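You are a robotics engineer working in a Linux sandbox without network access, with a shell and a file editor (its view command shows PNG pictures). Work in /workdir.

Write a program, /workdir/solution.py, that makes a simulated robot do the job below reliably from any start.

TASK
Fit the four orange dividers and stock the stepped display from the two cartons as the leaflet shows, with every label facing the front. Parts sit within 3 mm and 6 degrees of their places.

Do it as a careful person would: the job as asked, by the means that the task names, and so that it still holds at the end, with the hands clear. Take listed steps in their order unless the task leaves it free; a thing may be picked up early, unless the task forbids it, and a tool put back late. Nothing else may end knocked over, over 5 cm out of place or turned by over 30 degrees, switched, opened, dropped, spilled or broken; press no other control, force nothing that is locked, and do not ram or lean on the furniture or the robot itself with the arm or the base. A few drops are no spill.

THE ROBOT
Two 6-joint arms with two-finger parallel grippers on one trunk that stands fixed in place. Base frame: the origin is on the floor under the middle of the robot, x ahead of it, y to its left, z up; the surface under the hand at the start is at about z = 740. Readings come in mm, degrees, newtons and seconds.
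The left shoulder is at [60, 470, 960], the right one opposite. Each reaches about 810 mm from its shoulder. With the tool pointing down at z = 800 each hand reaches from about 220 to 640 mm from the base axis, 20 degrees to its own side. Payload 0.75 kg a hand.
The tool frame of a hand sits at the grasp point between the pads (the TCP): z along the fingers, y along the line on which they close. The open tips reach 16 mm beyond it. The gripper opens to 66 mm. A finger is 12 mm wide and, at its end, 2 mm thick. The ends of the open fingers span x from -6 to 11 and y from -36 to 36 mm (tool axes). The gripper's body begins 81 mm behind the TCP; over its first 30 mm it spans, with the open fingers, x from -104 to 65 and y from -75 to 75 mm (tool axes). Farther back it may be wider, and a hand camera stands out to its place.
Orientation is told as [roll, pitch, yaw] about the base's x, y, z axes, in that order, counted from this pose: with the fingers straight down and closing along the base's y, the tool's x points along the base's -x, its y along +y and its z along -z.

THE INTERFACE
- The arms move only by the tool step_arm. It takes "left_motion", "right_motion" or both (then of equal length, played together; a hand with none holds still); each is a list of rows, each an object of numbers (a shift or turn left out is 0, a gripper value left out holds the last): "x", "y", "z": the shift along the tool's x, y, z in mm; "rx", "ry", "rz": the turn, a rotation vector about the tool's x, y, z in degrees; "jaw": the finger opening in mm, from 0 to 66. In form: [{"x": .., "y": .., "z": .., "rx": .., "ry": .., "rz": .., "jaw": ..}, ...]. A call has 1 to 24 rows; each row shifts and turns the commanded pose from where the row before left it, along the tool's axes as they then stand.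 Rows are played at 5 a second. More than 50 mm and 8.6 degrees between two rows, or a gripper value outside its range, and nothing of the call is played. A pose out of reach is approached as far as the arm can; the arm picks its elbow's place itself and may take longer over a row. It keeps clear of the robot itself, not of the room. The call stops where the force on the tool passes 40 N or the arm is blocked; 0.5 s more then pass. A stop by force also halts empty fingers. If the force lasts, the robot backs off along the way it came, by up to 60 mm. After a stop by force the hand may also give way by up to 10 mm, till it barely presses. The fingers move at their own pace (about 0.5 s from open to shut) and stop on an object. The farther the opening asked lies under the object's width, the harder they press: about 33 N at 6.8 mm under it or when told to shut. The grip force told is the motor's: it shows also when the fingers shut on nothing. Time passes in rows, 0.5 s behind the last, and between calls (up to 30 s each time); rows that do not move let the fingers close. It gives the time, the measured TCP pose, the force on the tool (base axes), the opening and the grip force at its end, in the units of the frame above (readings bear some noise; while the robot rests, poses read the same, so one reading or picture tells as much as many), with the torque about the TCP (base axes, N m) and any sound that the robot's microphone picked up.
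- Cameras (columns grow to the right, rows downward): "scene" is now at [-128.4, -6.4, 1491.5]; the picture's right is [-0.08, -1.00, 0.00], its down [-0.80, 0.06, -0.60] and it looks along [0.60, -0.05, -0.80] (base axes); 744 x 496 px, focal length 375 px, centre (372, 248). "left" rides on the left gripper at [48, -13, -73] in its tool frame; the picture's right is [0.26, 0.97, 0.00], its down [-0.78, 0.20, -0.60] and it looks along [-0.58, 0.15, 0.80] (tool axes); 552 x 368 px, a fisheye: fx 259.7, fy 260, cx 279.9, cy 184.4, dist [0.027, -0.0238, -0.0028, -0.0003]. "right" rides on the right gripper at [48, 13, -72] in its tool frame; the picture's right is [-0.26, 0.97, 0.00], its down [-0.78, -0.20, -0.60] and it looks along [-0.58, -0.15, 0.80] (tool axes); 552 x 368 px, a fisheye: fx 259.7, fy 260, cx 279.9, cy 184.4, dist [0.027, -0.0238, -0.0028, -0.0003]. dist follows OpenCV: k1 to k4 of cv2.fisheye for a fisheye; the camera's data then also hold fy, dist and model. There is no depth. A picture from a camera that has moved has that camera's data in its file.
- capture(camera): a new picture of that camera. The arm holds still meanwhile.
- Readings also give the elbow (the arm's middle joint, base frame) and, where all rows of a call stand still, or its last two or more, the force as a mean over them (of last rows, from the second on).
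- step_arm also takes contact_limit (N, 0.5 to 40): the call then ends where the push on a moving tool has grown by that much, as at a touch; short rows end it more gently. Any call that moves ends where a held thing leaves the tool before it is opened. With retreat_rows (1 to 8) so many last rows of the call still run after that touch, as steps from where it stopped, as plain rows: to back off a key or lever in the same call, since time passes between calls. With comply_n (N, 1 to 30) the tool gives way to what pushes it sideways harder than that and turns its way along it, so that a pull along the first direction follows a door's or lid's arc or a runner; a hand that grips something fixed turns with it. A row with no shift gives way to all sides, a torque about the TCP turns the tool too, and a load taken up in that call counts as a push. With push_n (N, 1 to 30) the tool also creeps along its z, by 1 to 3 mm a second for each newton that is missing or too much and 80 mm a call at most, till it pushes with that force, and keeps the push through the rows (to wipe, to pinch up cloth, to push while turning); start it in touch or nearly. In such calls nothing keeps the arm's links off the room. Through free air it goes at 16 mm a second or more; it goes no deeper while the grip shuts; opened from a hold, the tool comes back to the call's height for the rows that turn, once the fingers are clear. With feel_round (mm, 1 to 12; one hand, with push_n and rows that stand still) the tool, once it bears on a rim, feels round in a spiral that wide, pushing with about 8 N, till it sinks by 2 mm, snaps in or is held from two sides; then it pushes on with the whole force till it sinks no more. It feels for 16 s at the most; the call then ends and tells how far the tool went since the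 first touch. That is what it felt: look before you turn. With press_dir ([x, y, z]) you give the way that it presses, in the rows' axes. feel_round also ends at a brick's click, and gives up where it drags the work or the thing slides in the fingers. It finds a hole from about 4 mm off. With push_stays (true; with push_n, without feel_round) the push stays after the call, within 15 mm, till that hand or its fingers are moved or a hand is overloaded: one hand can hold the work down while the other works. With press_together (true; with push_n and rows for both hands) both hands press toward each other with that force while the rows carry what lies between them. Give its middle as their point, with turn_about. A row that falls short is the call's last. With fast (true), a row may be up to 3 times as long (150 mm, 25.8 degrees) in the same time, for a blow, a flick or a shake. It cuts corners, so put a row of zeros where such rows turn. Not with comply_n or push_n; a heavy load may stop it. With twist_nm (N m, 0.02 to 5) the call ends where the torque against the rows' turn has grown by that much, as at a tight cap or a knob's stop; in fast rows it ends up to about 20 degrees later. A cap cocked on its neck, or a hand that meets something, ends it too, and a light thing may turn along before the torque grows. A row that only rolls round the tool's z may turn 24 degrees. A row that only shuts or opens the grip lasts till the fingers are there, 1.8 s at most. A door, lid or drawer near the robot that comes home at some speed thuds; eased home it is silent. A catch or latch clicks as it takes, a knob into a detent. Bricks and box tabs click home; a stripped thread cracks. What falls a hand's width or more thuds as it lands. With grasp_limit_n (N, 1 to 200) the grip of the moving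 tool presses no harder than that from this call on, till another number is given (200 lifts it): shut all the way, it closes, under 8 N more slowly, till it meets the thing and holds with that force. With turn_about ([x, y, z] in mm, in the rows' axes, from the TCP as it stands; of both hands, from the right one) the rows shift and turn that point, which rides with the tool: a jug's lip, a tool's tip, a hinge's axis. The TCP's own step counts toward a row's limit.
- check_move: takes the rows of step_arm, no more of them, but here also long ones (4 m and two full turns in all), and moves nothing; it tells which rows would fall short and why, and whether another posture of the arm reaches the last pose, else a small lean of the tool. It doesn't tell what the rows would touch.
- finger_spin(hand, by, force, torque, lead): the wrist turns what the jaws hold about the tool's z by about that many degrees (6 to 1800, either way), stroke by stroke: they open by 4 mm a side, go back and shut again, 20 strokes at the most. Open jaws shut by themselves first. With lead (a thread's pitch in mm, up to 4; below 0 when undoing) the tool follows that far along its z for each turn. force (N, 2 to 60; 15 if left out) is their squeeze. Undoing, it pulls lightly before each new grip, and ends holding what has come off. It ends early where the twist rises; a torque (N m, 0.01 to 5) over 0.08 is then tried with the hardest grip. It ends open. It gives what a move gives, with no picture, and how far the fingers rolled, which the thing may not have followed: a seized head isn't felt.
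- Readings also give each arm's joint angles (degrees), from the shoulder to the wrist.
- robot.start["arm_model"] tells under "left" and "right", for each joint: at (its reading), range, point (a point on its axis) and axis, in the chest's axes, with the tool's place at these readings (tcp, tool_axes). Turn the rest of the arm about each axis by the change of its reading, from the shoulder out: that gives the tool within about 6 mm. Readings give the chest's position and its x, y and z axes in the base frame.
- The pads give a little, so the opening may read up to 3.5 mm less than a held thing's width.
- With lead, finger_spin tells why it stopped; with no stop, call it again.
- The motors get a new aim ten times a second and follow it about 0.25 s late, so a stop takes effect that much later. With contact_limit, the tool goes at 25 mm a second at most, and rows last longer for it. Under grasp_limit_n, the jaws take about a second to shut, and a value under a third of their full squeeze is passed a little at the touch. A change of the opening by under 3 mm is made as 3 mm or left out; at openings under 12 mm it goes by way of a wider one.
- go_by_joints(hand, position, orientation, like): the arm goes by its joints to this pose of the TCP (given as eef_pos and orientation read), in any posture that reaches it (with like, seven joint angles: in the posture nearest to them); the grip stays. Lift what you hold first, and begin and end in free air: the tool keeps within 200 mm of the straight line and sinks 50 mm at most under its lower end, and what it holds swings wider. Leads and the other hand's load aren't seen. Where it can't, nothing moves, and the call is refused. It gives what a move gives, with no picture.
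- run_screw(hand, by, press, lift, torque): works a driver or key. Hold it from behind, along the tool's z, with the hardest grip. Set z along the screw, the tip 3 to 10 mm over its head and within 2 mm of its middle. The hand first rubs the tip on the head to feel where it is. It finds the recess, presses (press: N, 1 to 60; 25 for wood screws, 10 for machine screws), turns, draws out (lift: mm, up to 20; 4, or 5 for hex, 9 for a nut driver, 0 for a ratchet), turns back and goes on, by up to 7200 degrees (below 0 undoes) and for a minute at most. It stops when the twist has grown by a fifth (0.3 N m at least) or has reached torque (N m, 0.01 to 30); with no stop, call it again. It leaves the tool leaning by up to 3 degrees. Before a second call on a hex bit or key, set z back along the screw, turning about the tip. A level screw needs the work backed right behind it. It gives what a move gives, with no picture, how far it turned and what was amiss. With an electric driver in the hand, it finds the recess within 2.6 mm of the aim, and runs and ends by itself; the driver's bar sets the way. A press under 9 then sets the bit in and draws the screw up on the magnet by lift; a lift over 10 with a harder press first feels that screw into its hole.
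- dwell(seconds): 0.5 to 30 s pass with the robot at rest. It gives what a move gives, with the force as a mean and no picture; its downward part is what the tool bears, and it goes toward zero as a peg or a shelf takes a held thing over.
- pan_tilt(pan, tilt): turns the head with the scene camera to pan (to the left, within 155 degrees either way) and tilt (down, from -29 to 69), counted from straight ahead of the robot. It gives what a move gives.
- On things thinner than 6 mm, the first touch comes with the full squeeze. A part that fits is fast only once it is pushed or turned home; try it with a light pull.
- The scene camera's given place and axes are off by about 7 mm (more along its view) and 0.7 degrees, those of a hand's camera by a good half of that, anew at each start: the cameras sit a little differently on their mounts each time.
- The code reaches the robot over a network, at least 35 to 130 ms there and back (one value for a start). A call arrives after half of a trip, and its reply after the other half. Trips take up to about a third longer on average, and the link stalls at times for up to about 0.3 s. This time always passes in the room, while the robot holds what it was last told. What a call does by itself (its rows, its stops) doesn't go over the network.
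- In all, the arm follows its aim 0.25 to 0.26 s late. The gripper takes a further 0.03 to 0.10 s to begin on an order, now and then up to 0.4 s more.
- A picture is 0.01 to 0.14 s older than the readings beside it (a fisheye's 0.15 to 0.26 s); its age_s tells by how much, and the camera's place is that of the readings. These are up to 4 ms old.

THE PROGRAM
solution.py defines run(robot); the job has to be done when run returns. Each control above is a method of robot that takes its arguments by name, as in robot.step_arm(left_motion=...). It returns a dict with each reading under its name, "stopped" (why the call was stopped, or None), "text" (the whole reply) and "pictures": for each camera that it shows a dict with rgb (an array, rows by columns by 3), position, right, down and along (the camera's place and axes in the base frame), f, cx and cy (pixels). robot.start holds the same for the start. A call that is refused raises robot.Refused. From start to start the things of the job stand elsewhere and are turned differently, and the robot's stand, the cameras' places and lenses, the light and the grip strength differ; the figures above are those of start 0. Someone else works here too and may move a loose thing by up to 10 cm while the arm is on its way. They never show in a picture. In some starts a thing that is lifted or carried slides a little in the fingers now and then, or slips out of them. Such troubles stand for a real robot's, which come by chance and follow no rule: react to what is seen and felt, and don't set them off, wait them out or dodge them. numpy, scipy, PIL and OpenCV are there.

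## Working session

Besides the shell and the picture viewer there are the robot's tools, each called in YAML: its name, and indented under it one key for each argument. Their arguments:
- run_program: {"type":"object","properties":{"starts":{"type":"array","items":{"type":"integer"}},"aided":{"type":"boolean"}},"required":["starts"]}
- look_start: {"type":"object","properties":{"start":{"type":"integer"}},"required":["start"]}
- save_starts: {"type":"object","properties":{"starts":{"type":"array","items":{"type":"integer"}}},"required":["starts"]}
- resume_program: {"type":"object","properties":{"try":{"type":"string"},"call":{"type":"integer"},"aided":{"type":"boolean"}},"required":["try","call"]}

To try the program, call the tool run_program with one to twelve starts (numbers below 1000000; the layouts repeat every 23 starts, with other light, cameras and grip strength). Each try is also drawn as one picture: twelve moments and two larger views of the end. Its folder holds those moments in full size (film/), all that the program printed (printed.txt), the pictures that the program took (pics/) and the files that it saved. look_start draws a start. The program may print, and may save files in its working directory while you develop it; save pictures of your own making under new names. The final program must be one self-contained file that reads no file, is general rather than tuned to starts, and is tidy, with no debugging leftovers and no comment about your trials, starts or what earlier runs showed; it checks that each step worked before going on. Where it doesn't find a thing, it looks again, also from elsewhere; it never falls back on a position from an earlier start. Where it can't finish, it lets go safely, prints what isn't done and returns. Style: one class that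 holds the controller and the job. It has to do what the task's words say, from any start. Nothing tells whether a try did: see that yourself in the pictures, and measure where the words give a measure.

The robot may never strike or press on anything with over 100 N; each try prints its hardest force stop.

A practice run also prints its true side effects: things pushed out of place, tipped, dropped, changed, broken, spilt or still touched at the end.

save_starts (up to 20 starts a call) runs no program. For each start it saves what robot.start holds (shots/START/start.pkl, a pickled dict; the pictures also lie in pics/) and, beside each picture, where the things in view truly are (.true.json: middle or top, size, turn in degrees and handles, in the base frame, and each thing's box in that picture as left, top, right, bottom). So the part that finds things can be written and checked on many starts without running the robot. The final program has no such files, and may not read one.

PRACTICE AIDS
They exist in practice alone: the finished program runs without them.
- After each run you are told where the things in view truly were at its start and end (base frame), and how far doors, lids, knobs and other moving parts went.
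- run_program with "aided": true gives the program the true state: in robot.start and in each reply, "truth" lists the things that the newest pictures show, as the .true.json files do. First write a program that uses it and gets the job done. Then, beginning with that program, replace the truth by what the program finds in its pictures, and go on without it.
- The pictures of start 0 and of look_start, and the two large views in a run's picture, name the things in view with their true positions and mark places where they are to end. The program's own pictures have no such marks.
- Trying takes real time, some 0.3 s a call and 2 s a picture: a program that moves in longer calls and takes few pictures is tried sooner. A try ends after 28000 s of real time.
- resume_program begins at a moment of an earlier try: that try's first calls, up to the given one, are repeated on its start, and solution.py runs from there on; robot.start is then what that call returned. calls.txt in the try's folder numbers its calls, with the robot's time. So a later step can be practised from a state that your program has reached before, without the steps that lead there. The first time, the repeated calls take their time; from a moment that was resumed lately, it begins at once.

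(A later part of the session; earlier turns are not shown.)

run_program:
  starts: [690,692,695,696,697,700,701,702,703,708,710,711]

```text
start 690: the program ran to its end; ended at 1509 s after 636 calls; force stops 0; side effects: none; picture: runs/034_start690/film.png
truly, at the start (base frame, mm): shelf divider middle [398.0, 34.0, 772.0], turned -83.0 degrees; shelf divider middle [404.0, -16.0, 772.0], turned -83.0 degrees; shelf divider middle [410.0, -65.0, 772.0], turned -83.0 degrees; shelf divider middle [416.0, -115.0, 772.0], turned -83.0 degrees; baby talc bottle middle [623.0, 451.0, 828.0], turned -29.0 degrees; baby talc bottle middle [664.0, 366.0, 828.0], turned -114.0 degrees; body spray can middle [630.0, -338.0, 808.0], turned -21.0 degrees; body spray can middle [644.0, -427.0, 808.0], turned -126.0 degrees; blue gel bottle middle [560.0, -440.0, 812.0], turned -11.0 degrees; mint toothpaste box middle [562.0, 371.0, 761.0], turned -60.0 degrees; mint toothpaste box middle [494.0, 338.0, 761.0], turned -69.0 degrees; cotton swab tub middle [546.0, -351.0, 787.0], turned -146.0 degrees; cotton swab tub middle [475.0, -452.0, 787.0], turned -41.0 degrees; school glue bottle middle [462.0, -363.0, 798.0], turned -136.0 degrees; divider rest middle [407.0, -40.0, 752.0], turned -83.0 degrees; shallow carton middle [553.0, -395.0, 757.0], turned -81.0 degrees
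truly, at the end (base frame, mm): shelf divider middle [561.0, 32.0, 776.0], turned -90.0 degrees; shelf divider middle [649.0, 33.0, 810.0], turned -90.0 degrees; shelf divider middle [649.0, -127.0, 810.0], turned -90.0 degrees; shelf divider middle [560.0, -127.0, 776.0], turned -90.0 degrees; baby talc bottle middle [649.0, 78.0, 870.0], turned -90.0 degrees; baby talc bottle middle [649.0, 167.0, 870.0], turned -90.0 degrees; body spray can middle [649.0, -11.0, 850.0], turned -89.0 degrees; body spray can middle [650.0, -85.0, 850.0], turned -89.0 degrees; blue gel bottle middle [649.0, -171.0, 854.0], turned -91.0 degrees; mint toothpaste box middle [562.0, 125.0, 769.0], turned -90.0 degrees; mint toothpaste box middle [562.0, 124.0, 802.0], turned -90.0 degrees; cotton swab tub middle [560.0, -85.0, 795.0], turned -90.0 degrees; cotton swab tub middle [561.0, -10.0, 795.0], turned -90.0 degrees; school glue bottle middle [560.0, -172.0, 806.0], turned -90.0 degrees; shallow carton middle [553.0, -395.0, 757.0], turned -81.0 degrees; shallow carton middle [571.0, 376.0, 757.0], turned -64.0 degrees
calls 636 time 2107
 legs 20

start 692: the program ran to its end; ended at 1817 s after 805 calls; force stops 0; side effects: none; picture: runs/034_start692/film.png
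truly, at the start (base frame, mm): shelf divider middle [433.0, 83.0, 772.0], turned -69.0 degrees; shelf divider middle [451.0, 36.0, 772.0], turned -69.0 degrees; shelf divider middle [469.0, -10.0, 772.0], turned -69.0 degrees; shelf divider middle [487.0, -57.0, 772.0], turned -69.0 degrees; baby talc bottle middle [592.0, 411.0, 828.0], turned -33.0 degrees; baby talc bottle middle [627.0, 323.0, 828.0], turned -118.0 degrees; body spray can middle [675.0, -457.0, 808.0], turned -62.0 degrees; body spray can middle [628.0, -533.0, 808.0], turned -167.0 degrees; blue gel bottle middle [556.0, -488.0, 812.0], turned -52.0 degrees; mint toothpaste box middle [524.0, 336.0, 761.0], turned -64.0 degrees; mint toothpaste box middle [455.0, 308.0, 761.0], turned -73.0 degrees; cotton swab tub middle [603.0, -412.0, 787.0], turned 173.0 degrees; cotton swab tub middle [484.0, -443.0, 787.0], turned -82.0 degrees; school glue bottle middle [531.0, -367.0, 798.0], turned -177.0 degrees; divider rest middle [460.0, 13.0, 752.0], turned -69.0 degrees; shallow carton middle [534.0, 339.0, 757.0], turned -68.0 degrees
truly, at the end (base frame, mm): shelf divider middle [699.0, -177.0, 810.0], turned -90.0 degrees; shelf divider middle [699.0, -17.0, 810.0], turned -90.0 degrees; shelf divider middle [611.0, -19.0, 776.0], turned -90.0 degrees; shelf divider middle [611.0, -177.0, 776.0], turned -90.0 degrees; baby talc bottle middle [700.0, 29.0, 870.0], turned -90.0 degrees; baby talc bottle middle [699.0, 119.0, 870.0], turned -89.0 degrees; body spray can middle [699.0, -135.0, 850.0], turned -89.0 degrees; body spray can middle [700.0, -60.0, 850.0], turned -90.0 degrees; blue gel bottle middle [699.0, -221.0, 854.0], turned -90.0 degrees; mint toothpaste box middle [612.0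, 74.0, 769.0], turned -90.0 degrees; mint toothpaste box middle [611.0, 73.0, 802.0], turned -90.0 degrees; cotton swab tub middle [610.0, -60.0, 795.0], turned -90.0 degrees; cotton swab tub middle [611.0, -136.0, 795.0], turned -90.0 degrees; school glue bottle middle [611.0, -222.0, 806.0], turned -89.0 degrees; shallow carton middle [580.0, -450.0, 757.0], turned -122.0 degrees; shallow carton middle [534.0, 339.0, 757.0], turned -68.0 degrees
Looking again: the divider misses its slot.
Looking again: the right arm stopped in row 5 (right hand): the held thing left the tool.
calls 805 time 2544
 legs 24

start 695: the program ran to its end; ended at 1726 s after 749 calls; force stops 0; side effects: none; picture: runs/034_start695/film.png
truly, at the start (base frame, mm): shelf divider middle [438.0, 14.0, 772.0], turned -110.0 degrees; shelf divider middle [421.0, -33.0, 772.0], turned -110.0 degrees; shelf divider middle [404.0, -80.0, 772.0], turned -110.0 degrees; shelf divider middle [387.0, -127.0, 772.0], turned -110.0 degrees; baby talc bottle middle [636.0, 440.0, 828.0], turned -34.0 degrees; baby talc bottle middle [669.0, 351.0, 828.0], turned -119.0 degrees; body spray can middle [704.0, -293.0, 808.0], turned -4.0 degrees; body spray can middle [743.0, -374.0, 808.0], turned -109.0 degrees; blue gel bottle middle [667.0, -412.0, 812.0], turned 6.0 degrees; mint toothpaste box middle [568.0, 366.0, 761.0], turned -65.0 degrees; mint toothpaste box middle [497.0, 340.0, 761.0], turned -74.0 degrees; cotton swab tub middle [627.0, -331.0, 787.0], turned -129.0 degrees; cotton swab tub middle [591.0, -449.0, 787.0], turned -24.0 degrees; school glue bottle middle [551.0, -368.0, 798.0], turned -119.0 degrees; divider rest middle [413.0, -56.0, 752.0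], turned -110.0 degrees
truly, at the end (base frame, mm): shelf divider middle [561.0, 32.0, 776.0], turned -90.0 degrees; shelf divider middle [649.0, -127.0, 810.0], turned -90.0 degrees; shelf divider middle [649.0, 32.0, 810.0], turned -90.0 degrees; shelf divider middle [561.0, -127.0, 776.0], turned -90.0 degrees; baby talc bottle middle [649.0, 78.0, 870.0], turned -90.0 degrees; baby talc bottle middle [649.0, 168.0, 870.0], turned -88.0 degrees; body spray can middle [649.0, -9.0, 850.0], turned -89.0 degrees; body spray can middle [649.0, -86.0, 850.0], turned -91.0 degrees; blue gel bottle middle [649.0, -172.0, 854.0], turned -91.0 degrees; mint toothpaste box middle [560.0, 124.0, 769.0], turned -90.0 degrees; mint toothpaste box middle [561.0, 124.0, 802.0], turned -90.0 degrees; cotton swab tub middle [561.0, -10.0, 795.0], turned -89.0 degrees; cotton swab tub middle [560.0, -85.0, 795.0], turned -90.0 degrees; school glue bottle middle [561.0, -172.0, 806.0], turned -90.0 degrees; shallow carton middle [568.0, 367.0, 757.0], turned -69.0 degrees
Looking again: the left arm stopped in row 1 (left hand): the held thing left the tool.
Looking again: the left arm stopped in row 6 (left hand): the held thing left the tool.
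calls 749 time 2337
 legs 23

start 696: the program ran to its end; ended at 1391 s after 604 calls; force stops 0; side effects: none; picture: runs/034_start696/film.png
truly, at the start (base frame, mm): shelf divider middle [426.0, 75.0, 772.0], turned -108.0 degrees; shelf divider middle [410.0, 27.0, 772.0], turned -108.0 degrees; shelf divider middle [395.0, -20.0, 772.0], turned -108.0 degrees; shelf divider middle [380.0, -68.0, 772.0], turned -108.0 degrees; baby talc bottle middle [677.0, 466.0, 828.0], turned -44.0 degrees; baby talc bottle middle [696.0, 373.0, 828.0], turned -129.0 degrees; body spray can middle [750.0, -391.0, 808.0], turned -54.0 degrees; body spray can middle [713.0, -473.0, 808.0], turned -159.0 degrees; blue gel bottle middle [635.0, -438.0, 812.0], turned -44.0 degrees; mint toothpaste box middle [598.0, 405.0, 761.0], turned -75.0 degrees; mint toothpaste box middle [524.0, 390.0, 761.0], turned -84.0 degrees; cotton swab tub middle [673.0, -356.0, 787.0], turned -179.0 degrees; cotton swab tub middle [558.0, -403.0, 787.0], turned -74.0 degrees; school glue bottle middle [595.0, -321.0, 798.0], turned -169.0 degrees; divider rest middle [403.0, 3.0, 752.0], turned -108.0 degrees
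truly, at the end (base frame, mm): shelf divider middle [561.0, 32.0, 776.0], turned -90.0 degrees; shelf divider middle [561.0, -127.0, 776.0], turned -89.0 degrees; shelf divider middle [649.0, -127.0, 810.0], turned -90.0 degrees; shelf divider middle [649.0, 31.0, 810.0], turned -90.0 degrees; baby talc bottle middle [650.0, 80.0, 870.0], turned -90.0 degrees; baby talc bottle middle [649.0, 168.0, 870.0], turned -90.0 degrees; body spray can middle [649.0, -86.0, 850.0], turned -90.0 degrees; body spray can middle [650.0, -11.0, 850.0], turned -89.0 degrees; blue gel bottle middle [650.0, -172.0, 854.0], turned -90.0 degrees; mint toothpaste box middle [563.0, 124.0, 769.0], turned -90.0 degrees; mint toothpaste box middle [561.0, 124.0, 802.0], turned -90.0 degrees; cotton swab tub middle [562.0, -10.0, 795.0], turned -90.0 degrees; cotton swab tub middle [561.0, -84.0, 795.0], turned -91.0 degrees; school glue bottle middle [561.0, -172.0, 806.0], turned -90.0 degrees; shallow carton middle [608.0, 406.0, 757.0], turned -79.0 degrees
calls 604 time 1930
 legs 17

start 697: the program ran to its end; ended at 1466 s after 652 calls; force stops 0; side effects: none; picture: runs/034_start697/film.png
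truly, at the start (base frame, mm): shelf divider middle [436.0, 34.0, 772.0], turned -88.0 degrees; shelf divider middle [438.0, -16.0, 772.0], turned -88.0 degrees; shelf divider middle [440.0, -66.0, 772.0], turned -88.0 degrees; shelf divider middle [441.0, -116.0, 772.0], turned -88.0 degrees; baby talc bottle middle [749.0, 438.0, 828.0], turned -48.0 degrees; baby talc bottle middle [762.0, 344.0, 828.0], turned -133.0 degrees; body spray can middle [634.0, -344.0, 808.0], turned -44.0 degrees; body spray can middle [613.0, -432.0, 808.0], turned -149.0 degrees; blue gel bottle middle [530.0, -411.0, 812.0], turned -34.0 degrees; mint toothpaste box middle [666.0, 382.0, 761.0], turned -79.0 degrees; mint toothpaste box middle [591.0, 372.0, 761.0], turned -88.0 degrees; cotton swab tub middle [552.0, -324.0, 787.0], turned -169.0 degrees; cotton swab tub middle [448.0, -391.0, 787.0], turned -64.0 degrees; school glue bottle middle [469.0, -304.0, 798.0], turned -159.0 degrees; divider rest middle [439.0, -41.0, 752.0], turned -88.0 degrees; shallow carton middle [541.0, -368.0, 757.0], turned -104.0 degrees
truly, at the end (base frame, mm): shelf divider middle [561.0, 32.0, 776.0], turned -90.0 degrees; shelf divider middle [649.0, 31.0, 810.0], turned -90.0 degrees; shelf divider middle [649.0, -129.0, 810.0], turned -90.0 degrees; shelf divider middle [561.0, -127.0, 776.0], turned -90.0 degrees; baby talc bottle middle [650.0, 79.0, 870.0], turned -91.0 degrees; baby talc bottle middle [649.0, 168.0, 870.0], turned -90.0 degrees; body spray can middle [649.0, -85.0, 850.0], turned -90.0 degrees; body spray can middle [650.0, -10.0, 850.0], turned -89.0 degrees; blue gel bottle middle [648.0, -171.0, 854.0], turned -90.0 degrees; mint toothpaste box middle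 [561.0, 124.0, 769.0], turned -90.0 degrees; mint toothpaste box middle [560.0, 125.0, 802.0], turned -90.0 degrees; cotton swab tub middle [561.0, -10.0, 795.0], turned -89.0 degrees; cotton swab tub middle [561.0, -86.0, 795.0], turned -91.0 degrees; school glue bottle middle [560.0, -172.0, 806.0], turned -90.0 degrees; shallow carton middle [541.0, -367.0, 757.0], turned -104.0 degrees
calls 652 time 2084
 legs 21

start 700: the program ran to its end; ended at 1550 s after 662 calls; force stops 0; side effects: none; picture: runs/034_start700/film.png
truly, at the start (base frame, mm): shelf divider middle [450.0, 79.0, 772.0], turned -102.0 degrees; shelf divider middle [440.0, 31.0, 772.0], turned -102.0 degrees; shelf divider middle [429.0, -18.0, 772.0], turned -102.0 degrees; shelf divider middle [419.0, -67.0, 772.0], turned -102.0 degrees; baby talc bottle middle [652.0, 420.0, 828.0], turned -80.0 degrees; baby talc bottle middle [613.0, 334.0, 828.0], turned -165.0 degrees; body spray can middle [571.0, -310.0, 808.0], turned -31.0 degrees; body spray can middle [569.0, -400.0, 808.0], turned -136.0 degrees; blue gel bottle middle [484.0, -398.0, 812.0], turned -21.0 degrees; mint toothpaste box middle [552.0, 417.0, 761.0], turned -111.0 degrees; mint toothpaste box middle [484.0, 448.0, 761.0], turned -120.0 degrees; cotton swab tub middle [486.0, -308.0, 787.0], turned -156.0 degrees; cotton swab tub middle [399.0, -396.0, 787.0], turned -51.0 degrees; school glue bottle middle [401.0, -306.0, 798.0], turned -146.0 degrees; divider rest middle [435.0, 6.0, 752.0], turned -102.0 degrees; shallow carton middle [485.0, -353.0, 757.0], turned -91.0 degrees
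truly, at the end (base frame, mm): shelf divider middle [561.0, 32.0, 776.0], turned -90.0 degrees; shelf divider middle [649.0, -127.0, 810.0], turned -90.0 degrees; shelf divider middle [561.0, -127.0, 776.0], turned -90.0 degrees; shelf divider middle [649.0, 32.0, 810.0], turned -90.0 degrees; baby talc bottle middle [649.0, 79.0, 870.0], turned -91.0 degrees; baby talc bottle middle [648.0, 169.0, 870.0], turned -90.0 degrees; body spray can middle [649.0, -9.0, 850.0], turned -89.0 degrees; body spray can middle [650.0, -86.0, 850.0], turned -90.0 degrees; blue gel bottle middle [649.0, -171.0, 854.0], turned -91.0 degrees; mint toothpaste box middle [561.0, 127.0, 769.0], turned -90.0 degrees; mint toothpaste box middle [562.0, 126.0, 802.0], turned -91.0 degrees; cotton swab tub middle [562.0, -10.0, 795.0], turned -89.0 degrees; cotton swab tub middle [560.0, -85.0, 795.0], turned -89.0 degrees; school glue bottle middle [561.0, -171.0, 806.0], turned -90.0 degrees; shallow carton middle [485.0, -353.0, 757.0], turned -91.0 degrees; shallow carton middle [561.0, 413.0, 757.0], turned -115.0 degrees
calls 662 time 2182
 legs 21

start 701: the program ran to its end; ended at 1466 s after 626 calls; force stops 0; side effects: none; picture: runs/034_start701/film.png
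truly, at the start (base frame, mm): shelf divider middle [429.0, -8.0, 772.0], turned -84.0 degrees; shelf divider middle [435.0, -58.0, 772.0], turned -84.0 degrees; shelf divider middle [440.0, -108.0, 772.0], turned -84.0 degrees; shelf divider middle [446.0, -157.0, 772.0], turned -84.0 degrees; baby talc bottle middle [609.0, 476.0, 828.0], turned -75.0 degrees; baby talc bottle middle [576.0, 386.0, 828.0], turned -160.0 degrees; body spray can middle [702.0, -295.0, 808.0], turned -23.0 degrees; body spray can middle [713.0, -385.0, 808.0], turned -128.0 degrees; blue gel bottle middle [629.0, -395.0, 812.0], turned -13.0 degrees; mint toothpaste box middle [509.0, 464.0, 761.0], turned -106.0 degrees; mint toothpaste box middle [438.0, 489.0, 761.0], turned -115.0 degrees; cotton swab tub middle [618.0, -306.0, 787.0], turned -148.0 degrees; cotton swab tub middle [545.0, -405.0, 787.0], turned -43.0 degrees; school glue bottle middle [534.0, -316.0, 798.0], turned -138.0 degrees; divider rest middle [437.0, -83.0, 752.0], turned -84.0 degrees; shallow carton middle [624.0, -350.0, 757.0], turned -83.0 degrees
truly, at the end (base frame, mm): shelf divider middle [561.0, 82.0, 776.0], turned -90.0 degrees; shelf divider middle [649.0, 82.0, 810.0], turned -90.0 degrees; shelf divider middle [649.0, -77.0, 810.0], turned -90.0 degrees; shelf divider middle [561.0, -77.0, 776.0], turned -90.0 degrees; baby talc bottle middle [648.0, 218.0, 870.0], turned -90.0 degrees; baby talc bottle middle [648.0, 129.0, 870.0], turned -90.0 degrees; body spray can middle [649.0, 42.0, 850.0], turned -88.0 degrees; body spray can middle [649.0, -35.0, 850.0], turned -91.0 degrees; blue gel bottle middle [650.0, -122.0, 854.0], turned -92.0 degrees; mint toothpaste box middle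 [561.0, 173.0, 769.0], turned -90.0 degrees; mint toothpaste box middle [561.0, 175.0, 802.0], turned -90.0 degrees; cotton swab tub middle [560.0, -35.0, 795.0], turned -89.0 degrees; cotton swab tub middle [560.0, 40.0, 795.0], turned -90.0 degrees; school glue bottle middle [559.0, -122.0, 806.0], turned -91.0 degrees; shallow carton middle [518.0, 461.0, 757.0], turned -110.0 degrees
Looking again: the toothpaste cannot be brought to its place.
calls 626 time 2151
 legs 19

start 702: the program ran to its end; ended at 1462 s after 645 calls; force stops 0; side effects: none; picture: runs/034_start702/film.png
truly, at the start (base frame, mm): shelf divider middle [425.0, -33.0, 772.0], turned -111.0 degrees; shelf divider middle [407.0, -80.0, 772.0], turned -111.0 degrees; shelf divider middle [389.0, -127.0, 772.0], turned -111.0 degrees; shelf divider middle [372.0, -173.0, 772.0], turned -111.0 degrees; baby talc bottle middle [682.0, 371.0, 828.0], turned -46.0 degrees; baby talc bottle middle [697.0, 278.0, 828.0], turned -131.0 degrees; body spray can middle [611.0, -382.0, 808.0], turned -40.0 degrees; body spray can middle [596.0, -471.0, 808.0], turned -145.0 degrees; blue gel bottle middle [512.0, -456.0, 812.0], turned -30.0 degrees; mint toothpaste box middle [600.0, 312.0, 761.0], turned -77.0 degrees; mint toothpaste box middle [526.0, 300.0, 761.0], turned -86.0 degrees; cotton swab tub middle [527.0, -368.0, 787.0], turned -165.0 degrees; cotton swab tub middle [428.0, -442.0, 787.0], turned -60.0 degrees; school glue bottle middle [443.0, -353.0, 798.0], turned -155.0 degrees; divider rest middle [398.0, -103.0, 752.0], turned -111.0 degrees; shallow carton middle [519.0, -412.0, 757.0], turned -100.0 degrees
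truly, at the end (base frame, mm): shelf divider middle [561.0, -18.0, 776.0], turned -90.0 degrees; shelf divider middle [649.0, -177.0, 810.0], turned -90.0 degrees; shelf divider middle [561.0, -177.0, 776.0], turned -90.0 degrees; shelf divider middle [649.0, -17.0, 810.0], turned -90.0 degrees; baby talc bottle middle [649.0, 29.0, 870.0], turned -90.0 degrees; baby talc bottle middle [648.0, 119.0, 870.0], turned -90.0 degrees; body spray can middle [649.0, -134.0, 850.0], turned -90.0 degrees; body spray can middle [650.0, -59.0, 850.0], turned -89.0 degrees; blue gel bottle middle [648.0, -222.0, 854.0], turned -91.0 degrees; mint toothpaste box middle [561.0, 74.0, 769.0], turned -90.0 degrees; mint toothpaste box middle [562.0, 73.0, 802.0], turned -90.0 degrees; cotton swab tub middle [562.0, -60.0, 795.0], turned -90.0 degrees; cotton swab tub middle [561.0, -135.0, 795.0], turned -90.0 degrees; school glue bottle middle [562.0, -221.0, 806.0], turned -90.0 degrees; shallow carton middle [519.0, -412.0, 757.0], turned -100.0 degrees
calls 645 time 2078
 legs 21

start 703: the program ran to its end; ended at 1632 s after 686 calls; force stops 0; side effects: none; picture: runs/034_start703/film.png
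truly, at the start (base frame, mm): shelf divider middle [412.0, 162.0, 772.0], turned -89.0 degrees; shelf divider middle [413.0, 112.0, 772.0], turned -89.0 degrees; shelf divider middle [414.0, 62.0, 772.0], turned -89.0 degrees; shelf divider middle [414.0, 12.0, 772.0], turned -89.0 degrees; baby talc bottle middle [732.0, 397.0, 828.0], turned -82.0 degrees; baby talc bottle middle [688.0, 313.0, 828.0], turned -167.0 degrees; body spray can middle [693.0, -329.0, 808.0], turned -25.0 degrees; body spray can middle [700.0, -419.0, 808.0], turned -130.0 degrees; blue gel bottle middle [615.0, -425.0, 812.0], turned -15.0 degrees; mint toothpaste box middle [631.0, 398.0, 761.0], turned -113.0 degrees; mint toothpaste box middle [564.0, 432.0, 761.0], turned -122.0 degrees; cotton swab tub middle [608.0, -336.0, 787.0], turned -150.0 degrees; cotton swab tub middle [531.0, -432.0, 787.0], turned -45.0 degrees; school glue bottle middle [524.0, -342.0, 798.0], turned -140.0 degrees; divider rest middle [413.0, 87.0, 752.0], turned -89.0 degrees
truly, at the end (base frame, mm): shelf divider middle [561.0, 32.0, 776.0], turned -90.0 degrees; shelf divider middle [649.0, 32.0, 810.0], turned -90.0 degrees; shelf divider middle [649.0, -127.0, 810.0], turned -90.0 degrees; shelf divider middle [561.0, -126.0, 776.0], turned -90.0 degrees; baby talc bottle middle [649.0, 79.0, 870.0], turned -90.0 degrees; baby talc bottle middle [650.0, 168.0, 870.0], turned -90.0 degrees; body spray can middle [650.0, -85.0, 850.0], turned -89.0 degrees; body spray can middle [649.0, -11.0, 850.0], turned -90.0 degrees; blue gel bottle middle [649.0, -172.0, 854.0], turned -91.0 degrees; mint toothpaste box middle [561.0, 124.0, 769.0], turned -90.0 degrees; mint toothpaste box middle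 [561.0, 124.0, 802.0], turned -90.0 degrees; cotton swab tub middle [561.0, -11.0, 795.0], turned -89.0 degrees; cotton swab tub middle [561.0, -85.0, 795.0], turned -90.0 degrees; school glue bottle middle [561.0, -172.0, 806.0], turned -90.0 degrees
Looking again: the toothpaste cannot be brought to its place.
calls 686 time 2269
 legs 21

start 708: the program ran to its end; ended at 1635 s after 696 calls; force stops 0; side effects: none; picture: runs/034_start708/film.png
truly, at the start (base frame, mm): shelf divider middle [430.0, 124.0, 772.0], turned -111.0 degrees; shelf divider middle [412.0, 78.0, 772.0], turned -111.0 degrees; shelf divider middle [394.0, 31.0, 772.0], turned -111.0 degrees; shelf divider middle [376.0, -16.0, 772.0], turned -111.0 degrees; baby talc bottle middle [613.0, 539.0, 828.0], turned -28.0 degrees; baby talc bottle middle [656.0, 454.0, 828.0], turned -113.0 degrees; body spray can middle [643.0, -304.0, 808.0], turned -31.0 degrees; body spray can middle [641.0, -394.0, 808.0], turned -136.0 degrees; blue gel bottle middle [556.0, -392.0, 812.0], turned -21.0 degrees; mint toothpaste box middle [553.0, 458.0, 761.0], turned -59.0 degrees; mint toothpaste box middle [486.0, 424.0, 761.0], turned -68.0 degrees; cotton swab tub middle [558.0, -302.0, 787.0], turned -156.0 degrees; cotton swab tub middle [471.0, -390.0, 787.0], turned -51.0 degrees; school glue bottle middle [473.0, -300.0, 798.0], turned -146.0 degrees; divider rest middle [403.0, 54.0, 752.0], turned -111.0 degrees
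truly, at the end (base frame, mm): shelf divider middle [561.0, 82.0, 776.0], turned -90.0 degrees; shelf divider middle [649.0, 82.0, 810.0], turned -90.0 degrees; shelf divider middle [561.0, -77.0, 776.0], turned -90.0 degrees; shelf divider middle [649.0, -77.0, 810.0], turned -90.0 degrees; baby talc bottle middle [649.0, 218.0, 870.0], turned -89.0 degrees; baby talc bottle middle [650.0, 130.0, 870.0], turned -90.0 degrees; body spray can middle [649.0, 39.0, 850.0], turned -91.0 degrees; body spray can middle [648.0, -36.0, 850.0], turned -91.0 degrees; blue gel bottle middle [650.0, -121.0, 854.0], turned -91.0 degrees; mint toothpaste box middle [561.0, 175.0, 769.0], turned -90.0 degrees; mint toothpaste box middle [561.0, 174.0, 802.0], turned -90.0 degrees; cotton swab tub middle [560.0, -35.0, 795.0], turned -90.0 degrees; cotton swab tub middle [562.0, 40.0, 795.0], turned -90.0 degrees; school glue bottle middle [562.0, -121.0, 806.0], turned -90.0 degrees; shallow carton middle [562.0, 462.0, 757.0], turned -63.0 degrees
calls 696 time 2183
 legs 21

start 710: the program ran to its end; ended at 1563 s after 712 calls; force stops 0; side effects: none; picture: runs/034_start710/film.png
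truly, at the start (base frame, mm): shelf divider middle [374.0, -44.0, 772.0], turned -61.0 degrees; shelf divider middle [398.0, -88.0, 772.0], turned -61.0 degrees; shelf divider middle [422.0, -132.0, 772.0], turned -61.0 degrees; shelf divider middle [447.0, -175.0, 772.0], turned -61.0 degrees; baby talc bottle middle [571.0, 377.0, 828.0], turned -24.0 degrees; baby talc bottle middle [619.0, 295.0, 828.0], turned -109.0 degrees; body spray can middle [662.0, -433.0, 808.0], turned -23.0 degrees; body spray can middle [673.0, -522.0, 808.0], turned -128.0 degrees; blue gel bottle middle [588.0, -532.0, 812.0], turned -13.0 degrees; mint toothpaste box middle [516.0, 292.0, 761.0], turned -55.0 degrees; mint toothpaste box middle [452.0, 254.0, 761.0], turned -64.0 degrees; cotton swab tub middle [578.0, -442.0, 787.0], turned -148.0 degrees; cotton swab tub middle [504.0, -542.0, 787.0], turned -43.0 degrees; school glue bottle middle [494.0, -452.0, 798.0], turned -138.0 degrees; divider rest middle [410.0, -110.0, 752.0], turned -61.0 degrees
truly, at the end (base frame, mm): shelf divider middle [649.0, -68.0, 810.0], turned -90.0 degrees; shelf divider middle [649.0, -227.0, 810.0], turned -90.0 degrees; shelf divider middle [561.0, -68.0, 776.0], turned -90.0 degrees; shelf divider middle [561.0, -227.0, 776.0], turned -90.0 degrees; baby talc bottle middle [650.0, 68.0, 870.0], turned -90.0 degrees; baby talc bottle middle [650.0, -20.0, 870.0], turned -90.0 degrees; body spray can middle [650.0, -110.0, 850.0], turned -89.0 degrees; body spray can middle [648.0, -185.0, 850.0], turned -89.0 degrees; blue gel bottle middle [649.0, -273.0, 854.0], turned -91.0 degrees; mint toothpaste box middle [561.0, 23.0, 769.0], turned -90.0 degrees; mint toothpaste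 box middle [560.0, 24.0, 802.0], turned -90.0 degrees; cotton swab tub middle [561.0, -110.0, 795.0], turned -89.0 degrees; cotton swab tub middle [561.0, -185.0, 795.0], turned -90.0 degrees; school glue bottle middle [561.0, -271.0, 806.0], turned -89.0 degrees; shallow carton middle [583.0, -487.0, 757.0], turned -83.0 degrees
calls 712 time 2198
 legs 23

start 711: the program ran to its end; ended at 1562 s after 708 calls; force stops 0; side effects: none; picture: runs/034_start711/film.png
truly, at the start (base frame, mm): shelf divider middle [450.0, 27.0, 772.0], turned -89.0 degrees; shelf divider middle [451.0, -23.0, 772.0], turned -89.0 degrees; shelf divider middle [452.0, -73.0, 772.0], turned -89.0 degrees; shelf divider middle [453.0, -123.0, 772.0], turned -89.0 degrees; baby talc bottle middle [765.0, 461.0, 828.0], turned -69.0 degrees; baby talc bottle middle [741.0, 369.0, 828.0], turned -154.0 degrees; body spray can middle [681.0, -361.0, 808.0], turned -57.0 degrees; body spray can middle [640.0, -442.0, 808.0], turned -162.0 degrees; blue gel bottle middle [565.0, -403.0, 812.0], turned -47.0 degrees; mint toothpaste box middle [666.0, 439.0, 761.0], turned -100.0 degrees; mint toothpaste box middle [594.0, 458.0, 761.0], turned -109.0 degrees; cotton swab tub middle [605.0, -323.0, 787.0], turned 178.0 degrees; cotton swab tub middle [489.0, -365.0, 787.0], turned -77.0 degrees; school glue bottle middle [529.0, -284.0, 798.0], turned -172.0 degrees; divider rest middle [452.0, -48.0, 752.0], turned -89.0 degrees
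truly, at the end (base frame, mm): shelf divider middle [561.0, 82.0, 776.0], turned -90.0 degrees; shelf divider middle [649.0, 82.0, 810.0], turned -90.0 degrees; shelf divider middle [649.0, -77.0, 810.0], turned -90.0 degrees; shelf divider middle [561.0, -77.0, 776.0], turned -90.0 degrees; baby talc bottle middle [649.0, 129.0, 870.0], turned -89.0 degrees; baby talc bottle middle [649.0, 217.0, 870.0], turned -90.0 degrees; body spray can middle [649.0, 40.0, 850.0], turned -92.0 degrees; body spray can middle [650.0, -36.0, 850.0], turned -88.0 degrees; blue gel bottle middle [650.0, -122.0, 854.0], turned -92.0 degrees; mint toothpaste box middle [560.0, 173.0, 769.0], turned -90.0 degrees; mint toothpaste box middle [560.0, 174.0, 802.0], turned -90.0 degrees; cotton swab tub middle [562.0, 39.0, 795.0], turned -91.0 degrees; cotton swab tub middle [561.0, -35.0, 795.0], turned -90.0 degrees; school glue bottle middle [561.0, -123.0, 806.0], turned -92.0 degrees
calls 708 time 2203
 legs 24
```

```bash
cd /workdir/w; grep -n -A14 'leg toothpaste' ../runs/034_start700/trace.txt | grep -v hop | cut -c1-190; grep 'look toothpaste' ../runs/034_start700/trace.txt | cut -c1-170
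```

```text
194:#443 leg toothpaste left pitch 14 az 90 [-4.4  0.  36. ] to [567. 124. 751.] True 3.7 t 1488
195-   #446 look toothpaste True m 0.67 l 0.86  
196-     reach [-0.8 -0.9 -0.1]
197-   #450 held jaw 42.1 first moved [ 0.   1.7  0.6  0.1 -0.  -0.3] lean 0.0 
198-     lift 0 -1
199-   #455 held jaw 42.1 m 0.60 l 0.98 moved [ 1.3 -2.5 -0.5 -0.1 -0.   0.1] lean 0.9 
204-   #462 held jaw 42.1 m 0.61 l 0.99 moved [ 0.6 -0.   0.4  0.1  0.3 -0.2] lean 0.2 
206-   #467 look toothpaste True m 0.88 l 0.81  OFF [-0.9 -0.9 -0.5 -0. ]
207-   #470 look toothpaste False m 0.53 l 0.59  
208-   #474 look toothpaste True m 0.75 l 0.96  
209:#474 leg toothpaste left pitch 0 az 10 [ 0.  0. 28.] to [300. 150. 740.] False 3.5 t 1566
210-   #478 look toothpaste True m 0.73 l 0.95  
211-     reach [ 0.3 -0.   0.1]
212-   #482 held jaw 39.0 first moved [-0.1 -0.2 -0.1  2.  -0.   0.2] lean 2.0 
213-     lift 0 0
214-   #487 held jaw 39.0 m 0.66 l 0.97 moved [ 0.   0.  -0.  -0.4  0.1  0. ] lean 1.4 
216-   #491 held jaw 39.0 m 0.64 l 0.97 moved [ 0.   0.  -0.  -0.1 -0.  -0. ] lean 0.6 
218:#493 leg toothpaste left pitch 18 az -93 [-4.4  0.  36. ] to [567. 124. 785.] True 0.7 t 1613
219-   #495 look toothpaste True m 0.83 l 0.95  
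220-     reach [ 0.7 -0.4 -0.4]
221-   #499 held jaw 43.3 first moved [ 0.  -0.7  0.2  1.  -0.   0.2] lean 0.9 
222-     lift 0 0
223-   #503 held jaw 42.1 m 0.61 l 0.78 moved [ 0.7  1.1  0.6 -0.6  0.1  0.8] lean 0.9 
226-   #508 held jaw 42.1 m 0.68 l 0.77 moved [-0.4  0.3  0.7 -2.3 -0.4  0.5] lean 2.2 
230-   #512 held jaw 42.1 m 0.68 l 0.77 moved [ 0.1  0.  -0.1  0.  -0.   0. ] lean 0.3 
--
237:#521 leg toothpaste left pitch 18 az -93 [-4.4  0.  36. ] to [567. 124. 785.] True 0.7 t 1719
238-   #524 look toothpaste True m 0.73 l 0.96  OFF [-0.3  1.2 -0.6 -0.1]
239-     reach [ 1.2  0.8 -0.1]
240-   #528 held jaw 42.1 first moved [ 0.1  0.4  0.5 -0.3 -0.   0.1] lean 0.4 
244-   #533 held jaw 41.0 m 0.57 l 0.86 moved [-0.4 -0.2  1.1 -0.1 -0.5  0.5] lean 0.4 
246-   #538 look toothpaste True m 0.93 l 0.91  OFF [ 0.6  1.4 -0.3 -0.7]
247-   #542 look tub True m 0.65 l 0.75  
248-#542 leg tub right pitch 35 az 30 [-3.48 -2.01 84.73] to [566.  -9. 751.] True 0.5 t 1794
249-   #545 look tub True m 0.66 l 0.82  
250-     reach [ 0.7 -1.3  0.5]
251-   #549 held jaw 53.8 first moved [-0.1 -0.  -0.  -0.4 -0.   0.3] lean 0.5 
   #443 look toothpaste True m 0.83 l 0.95  
   #446 look toothpaste True m 0.67 l 0.86  
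   #467 look toothpaste True m 0.88 l 0.81  OFF [-0.9 -0.9 -0.5 -0. ]
   #470 look toothpaste False m 0.53 l 0.59  
   #474 look toothpaste True m 0.75 l 0.96  
   #478 look toothpaste True m 0.73 l 0.95  
   #495 look toothpaste True m 0.83 l 0.95  
   #521 look toothpaste True m 0.93 l 0.94  OFF [-0.4  1.6 -0.3 -0.1]
   #524 look toothpaste True m 0.73 l 0.96  OFF [-0.3  1.2 -0.6 -0.1]
   #538 look toothpaste True m 0.93 l 0.91  OFF [ 0.6  1.4 -0.3 -0.7]
   #647 look toothpaste True m 0.93 l 0.69  OFF [ 0.1 -1.6 -0.6 -0.3]
   #649 look toothpaste True m 0.94 l 0.94  OFF [ 0.7  2.4 -0.4 -0.7]
```

```bash
cd /workdir/w && for r in ../runs/034_start*; do echo $r $(grep 'look toothpaste' $r/trace.txt | tail -2 | sed 's/.*True//' | cut -c1-100); done; cat see2.py; cat p6_plan.py
```

```text
../runs/034_start690 m 0.86 l 0.89 OFF [ 1. 1. -0.7 -0.2] m 0.82 l 0.93 OFF [ 0.8 0.3 -0.4 -0.1]
../runs/034_start692 m 0.79 l 0.86 OFF [ 0.8 0.9 -0.6 0.2] m 0.72 l 0.94 OFF [ 0.1 -0. -0.6 -0.3]
../runs/034_start695 m 0.93 l 0.89 OFF [-1.2 0.1 -0.8 -0.3] m 0.93 l 0.94 OFF [-0.3 0.6 -0.2 0. ]
../runs/034_start696 m 0.85 l 0.87 OFF [ 1.6 0.6 -0.7 -0.2] m 0.75 l 0.94 OFF [ 0.1 -0.1 -0.3 0.2]
../runs/034_start697 m 0.86 l 0.87 OFF [ 0.3 0.2 -0.7 -0. ] m 0.76 l 0.94 OFF [-1. 0.8 -0.3 -0.5]
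../runs/034_start700 m 0.93 l 0.69 OFF [ 0.1 -1.6 -0.6 -0.3] m 0.94 l 0.94 OFF [ 0.7 2.4 -0.4 -0.7]
../runs/034_start701 m 0.77 l 0.86 OFF [ 0.4 -1. -0.7 0.2] m 0.82 l 0.93 OFF [ 0.1 1. -0.4 -0.4]
../runs/034_start702 m 0.88 l 0.89 OFF [ 0. 0.1 -0.7 -0.1] m 0.93 l 0.94 OFF [ 0.8 -0.3 -0.3 0.1]
../runs/034_start703 m 0.82 l 0.89 OFF [-0.2 0.9 -0.7 0.1] m 0.86 l 0.94 OFF [ 0. 0.1 -0.3 -0.5]
../runs/034_start708 m 0.85 l 0.89 OFF [ 0. 1.2 -0.7 0.3] m 0.81 l 0.94 OFF [-0.2 0.1 -0.4 0.2]
../runs/034_start710 m 0.75 l 0.83 OFF [ 0.5 -0.3 -0.8 0.2] m 0.84 l 0.96 OFF [-0.4 1.8 -1. -0.2]
../runs/034_start711 m 0.84 l 0.87 OFF [-0.9 -0.4 -0.7 -0.3] m 0.75 l 0.94 OFF [-1.2 0.3 -0.3 -0.4]
# see2.py size RUN "(n,..)" [RUN "(n,..)"] : pictures with the stored result drawn
from dev import *
size=int(sys.argv[1]); ims=[]
for run,want in zip(sys.argv[2::2],sys.argv[3::2]):
    L=runlog(run)
    for k in L['looks']:
        if k['n'] in eval(want):
            s=revive(L,k['state'],k['n']); t=s.things[k['index']]; v=s.snap(k['hand']); t.pose=k['after']
            if s.on_display(t): s.register(v,s.obstacles())
            c=project(v,carry(t.pose,t.shape.middle)); x=int(np.clip(c[0]-size,0,552-2*size)); y=int(np.clip(c[1]-size,0,368-2*size))
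            im=show(v,[t,s.display] if os.environ.get('D','1')=='1' else [],s.obstacles()+v.blockers,230/size,roi=(x,y,x+2*size,y+2*size)); cv2.putText(im,'%s %d'%(run[-3:],k['n']),(4,16),0,.55,(255,255,0),2); ims.append(im)
save('a.png',grid(ims,min(3,len(ims))))


# ------------------------------------------------------------------ how things are held and where they go

OPEN, SHUT, FINGERTIP, LIFT, STAND_OFF = 66, 1.2, 17, 42, 50
PITCHES = (0, 12, 24, 35, 45, 53, 60, 66, 72)


def grasps_at(spot, width, cost=0.0, azimuths=range(-180, 180, 10), pitches=PITCHES, roll=0, slope=90, short=0):
    """Poses of the tool in a thing's frame, aimed at the spot and short of it by so much.

    The hand comes along its fingers, or at the slope if that is steeper.
    """
    return [Record(tool=tool_pose(spot, azimuth, pitch, roll) @ pose(-short * Z), contact=short * Z, width=width,
                   cost=cost + abs(pitch - 25) / 50, away=pose(turn=Y * max(pitch - slope, 0))[:3, :3] @ -Z)
            for azimuth in azimuths for pitch in pitches]


def backed(tool, grasp, distance=STAND_OFF):
    """The pose from which the hand comes to a grasp."""
    return tool @ pose(grasp.away * distance)


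def leaning(slot, roll):
    """The pose of a divider that stands in the mouth of a slot and leans toward the nearer arm."""
    return slot @ pose(Z * (SLOT_DEPTH - 5), -X * roll * np.sign(slot[1, 3]))


def kind(form, name, weight, squeeze, grasps):
    """Tells how things of a shape are handled; weight and squeeze are in newtons."""
    form.name, form.weight, form.squeeze, form.grasps = name, weight, squeeze, grasps
    form.tools = np.array([[grasp.tool, backed(grasp.tool, grasp), shifted(grasp.tool, Z * LIFT / 2)]
                           for grasp in grasps])


kind(TALC, 'talc', 2.2, 20, grasps_at((0, 0, 157), 44, short=6)
     + grasps_at((0, 0, 161), 44, 0.5, pitches=PITCHES[6:], short=6))
kind(CAN, 'can', 1.3, 18, grasps_at((0, 0, 116), 49, 0.1) + grasps_at((0, 0, 88), 49, -0.1, pitches=PITCHES[3:]))
kind(GEL, 'gel', 1.5, 18, grasps_at((0, 0, 128), 30, 0.2, short=6) + grasps_at((0, 0, 78), 52, 0, pitches=PITCHES[3:]))
kind(TUB, 'tub', 0.6, 12, grasps_at((0, 0, 79), 51, short=7))
kind(GLUE, 'glue', 0.8, 15, grasps_at((0, 0, 86), 19, short=11))
kind(BOX, 'toothpaste', 1.0, 10, [grasp for side in (1, -1) for grasp in (
    grasps_at((0, 0, 28), 40, 0.0, (90 * side,), PITCHES[:4])
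    + grasps_at((-4.4, 0, 36), 42, 0.3, (90 * side,), (0, 12), -14 * side)
    + grasps_at((-4.4, 0, 36), 42, 1.5, (90 * side,), (24,), -14 * side))])
kind(DIVIDER, 'divider', 0.15, 30, [grasp for x, z, cost, azimuths, pitches in (
    (0, 32, 0, (0,), PITCHES[:7]), (-7, 32, 0.3, (0,), (45, 53, 60)), (-14, 32, 0.6, (0,), (53, 60)),
    (-21, 32, 1, (0,), (53, 60)), (-27, 32, 2, (0,), (56, 62)), (-27, 32, 9, (0,), (45, 50)),
    (-27, 32, 4, (-1.5, 1.5), (56, 62)), (-27, 40, 4, (0,), (56, 62)))
    for grasp in grasps_at((x, 0, z), 4, cost, azimuths, pitches, slope=30, short=14)])


def fallen(form, *holds):
    """A bottle that lies on its back, cap toward +x; each hold is a height on it, the width there, a cost and rolls."""
    own = pose((-form.high[2] / 2, 0, form.high[0]), Y * 90)
    out = shape([(carry(own, corners), colour) for corners, colour in form.parts], 2.5, True)
    out.upright, out.own = form, own
    kind(out, form.name, form.weight, form.squeeze + 5, [
        grasp for z, width, cost, rolls in holds for roll in rolls
        for grasp in grasps_at(carry(own, Z * z), width, cost + abs(roll) / 20, (0, 180), range(-45, 56, 10), roll,
                               short=9)])
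    return out


ROLLS = (0, 28, -28)
FALLEN = {TALC: fallen(TALC, (156, 44, 0, ROLLS)),
          CAN: fallen(CAN, (74, 49, 0, ROLLS), (105, 49, 2, ROLLS), (35, 49, 3, ROLLS)),
          GEL: fallen(GEL, (70, 52, 0, ROLLS), (128, 30, 5, (0,))),
          TUB: fallen(TUB, (40, 55, 0, ROLLS), (18, 55, 2, ROLLS)),
          GLUE: fallen(GLUE, (46, 43, 0, (0,)), (84, 19, 3, (0,)))}
ROUND = (CAN, GEL, TUB)
GOODS = (*FALLEN, *FALLEN.values(), BOX, DIVIDER)
STOCK = [CARTON] * 2 + [TALC] * 2 + [GEL] + [CAN] * 2 + [BOX] * 2 + [TUB] * 2 + [GLUE, REST] + [DIVIDER] * 4
# The leaflet's steps in their order: what goes where, in the display's frame.
STEPS = (
    [(DIVIDER, BACK[0], y, BACK[1]) for y in SLOTS],
    [(DIVIDER, FRONT[0], y, FRONT[1]) for y in SLOTS],
    [(form, 136.1, y, BACK[1]) for form, y in ((TALC, 167.6), (TALC, 79.3), (CAN, -10.1), (CAN, -85.2), (GEL, -171.7))],
    [(BOX, 48.5, 123.3, FRONT[1])],
    [(BOX, 48.5, 123.3, FRONT[1] + 33.3)],
    [(form, 48.5, y, FRONT[1]) for form, y in ((TUB, -10), (TUB, -85.1), (GLUE, -171.1))])
```

```bash
cd /workdir/w && export OMP_NUM_THREADS=1 OPENBLAS_NUM_THREADS=1; python3 see2.py 150 034_start700 "(450,462,467,521,647,649)"; sed -n 194,208p ../runs/034_start700/trace.txt
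```

```text
#443 leg toothpaste left pitch 14 az 90 [-4.4  0.  36. ] to [567. 124. 751.] True 3.7 t 1488
   #446 look toothpaste True m 0.67 l 0.86  
     reach [-0.8 -0.9 -0.1]
   #450 held jaw 42.1 first moved [ 0.   1.7  0.6  0.1 -0.  -0.3] lean 0.0 
     lift 0 -1
   #455 held jaw 42.1 m 0.60 l 0.98 moved [ 1.3 -2.5 -0.5 -0.1 -0.   0.1] lean 0.9 
     hop [-0.7  0.5 -1. ] [ 0.  -0.  -0.1]
     hop [-1.6 -0.1 -1.8] [ 0.1  0.5 -0. ]
     hop [-2.4  1.1 -1.7] [ 0.4  0.5 -0.2]
     hop [ 0.1 -0.5 -1. ] [-0.1  0.1 -0.1]
   #462 held jaw 42.1 m 0.61 l 0.99 moved [ 0.6 -0.   0.4  0.1  0.3 -0.2] lean 0.2 
     hop [ 0.1  0.3 -0.2] [-0.1 -0.  -0.1]
   #467 look toothpaste True m 0.88 l 0.81  OFF [-0.9 -0.9 -0.5 -0. ]
   #470 look toothpaste False m 0.53 l 0.59  
   #474 look toothpaste True m 0.75 l 0.96  
```

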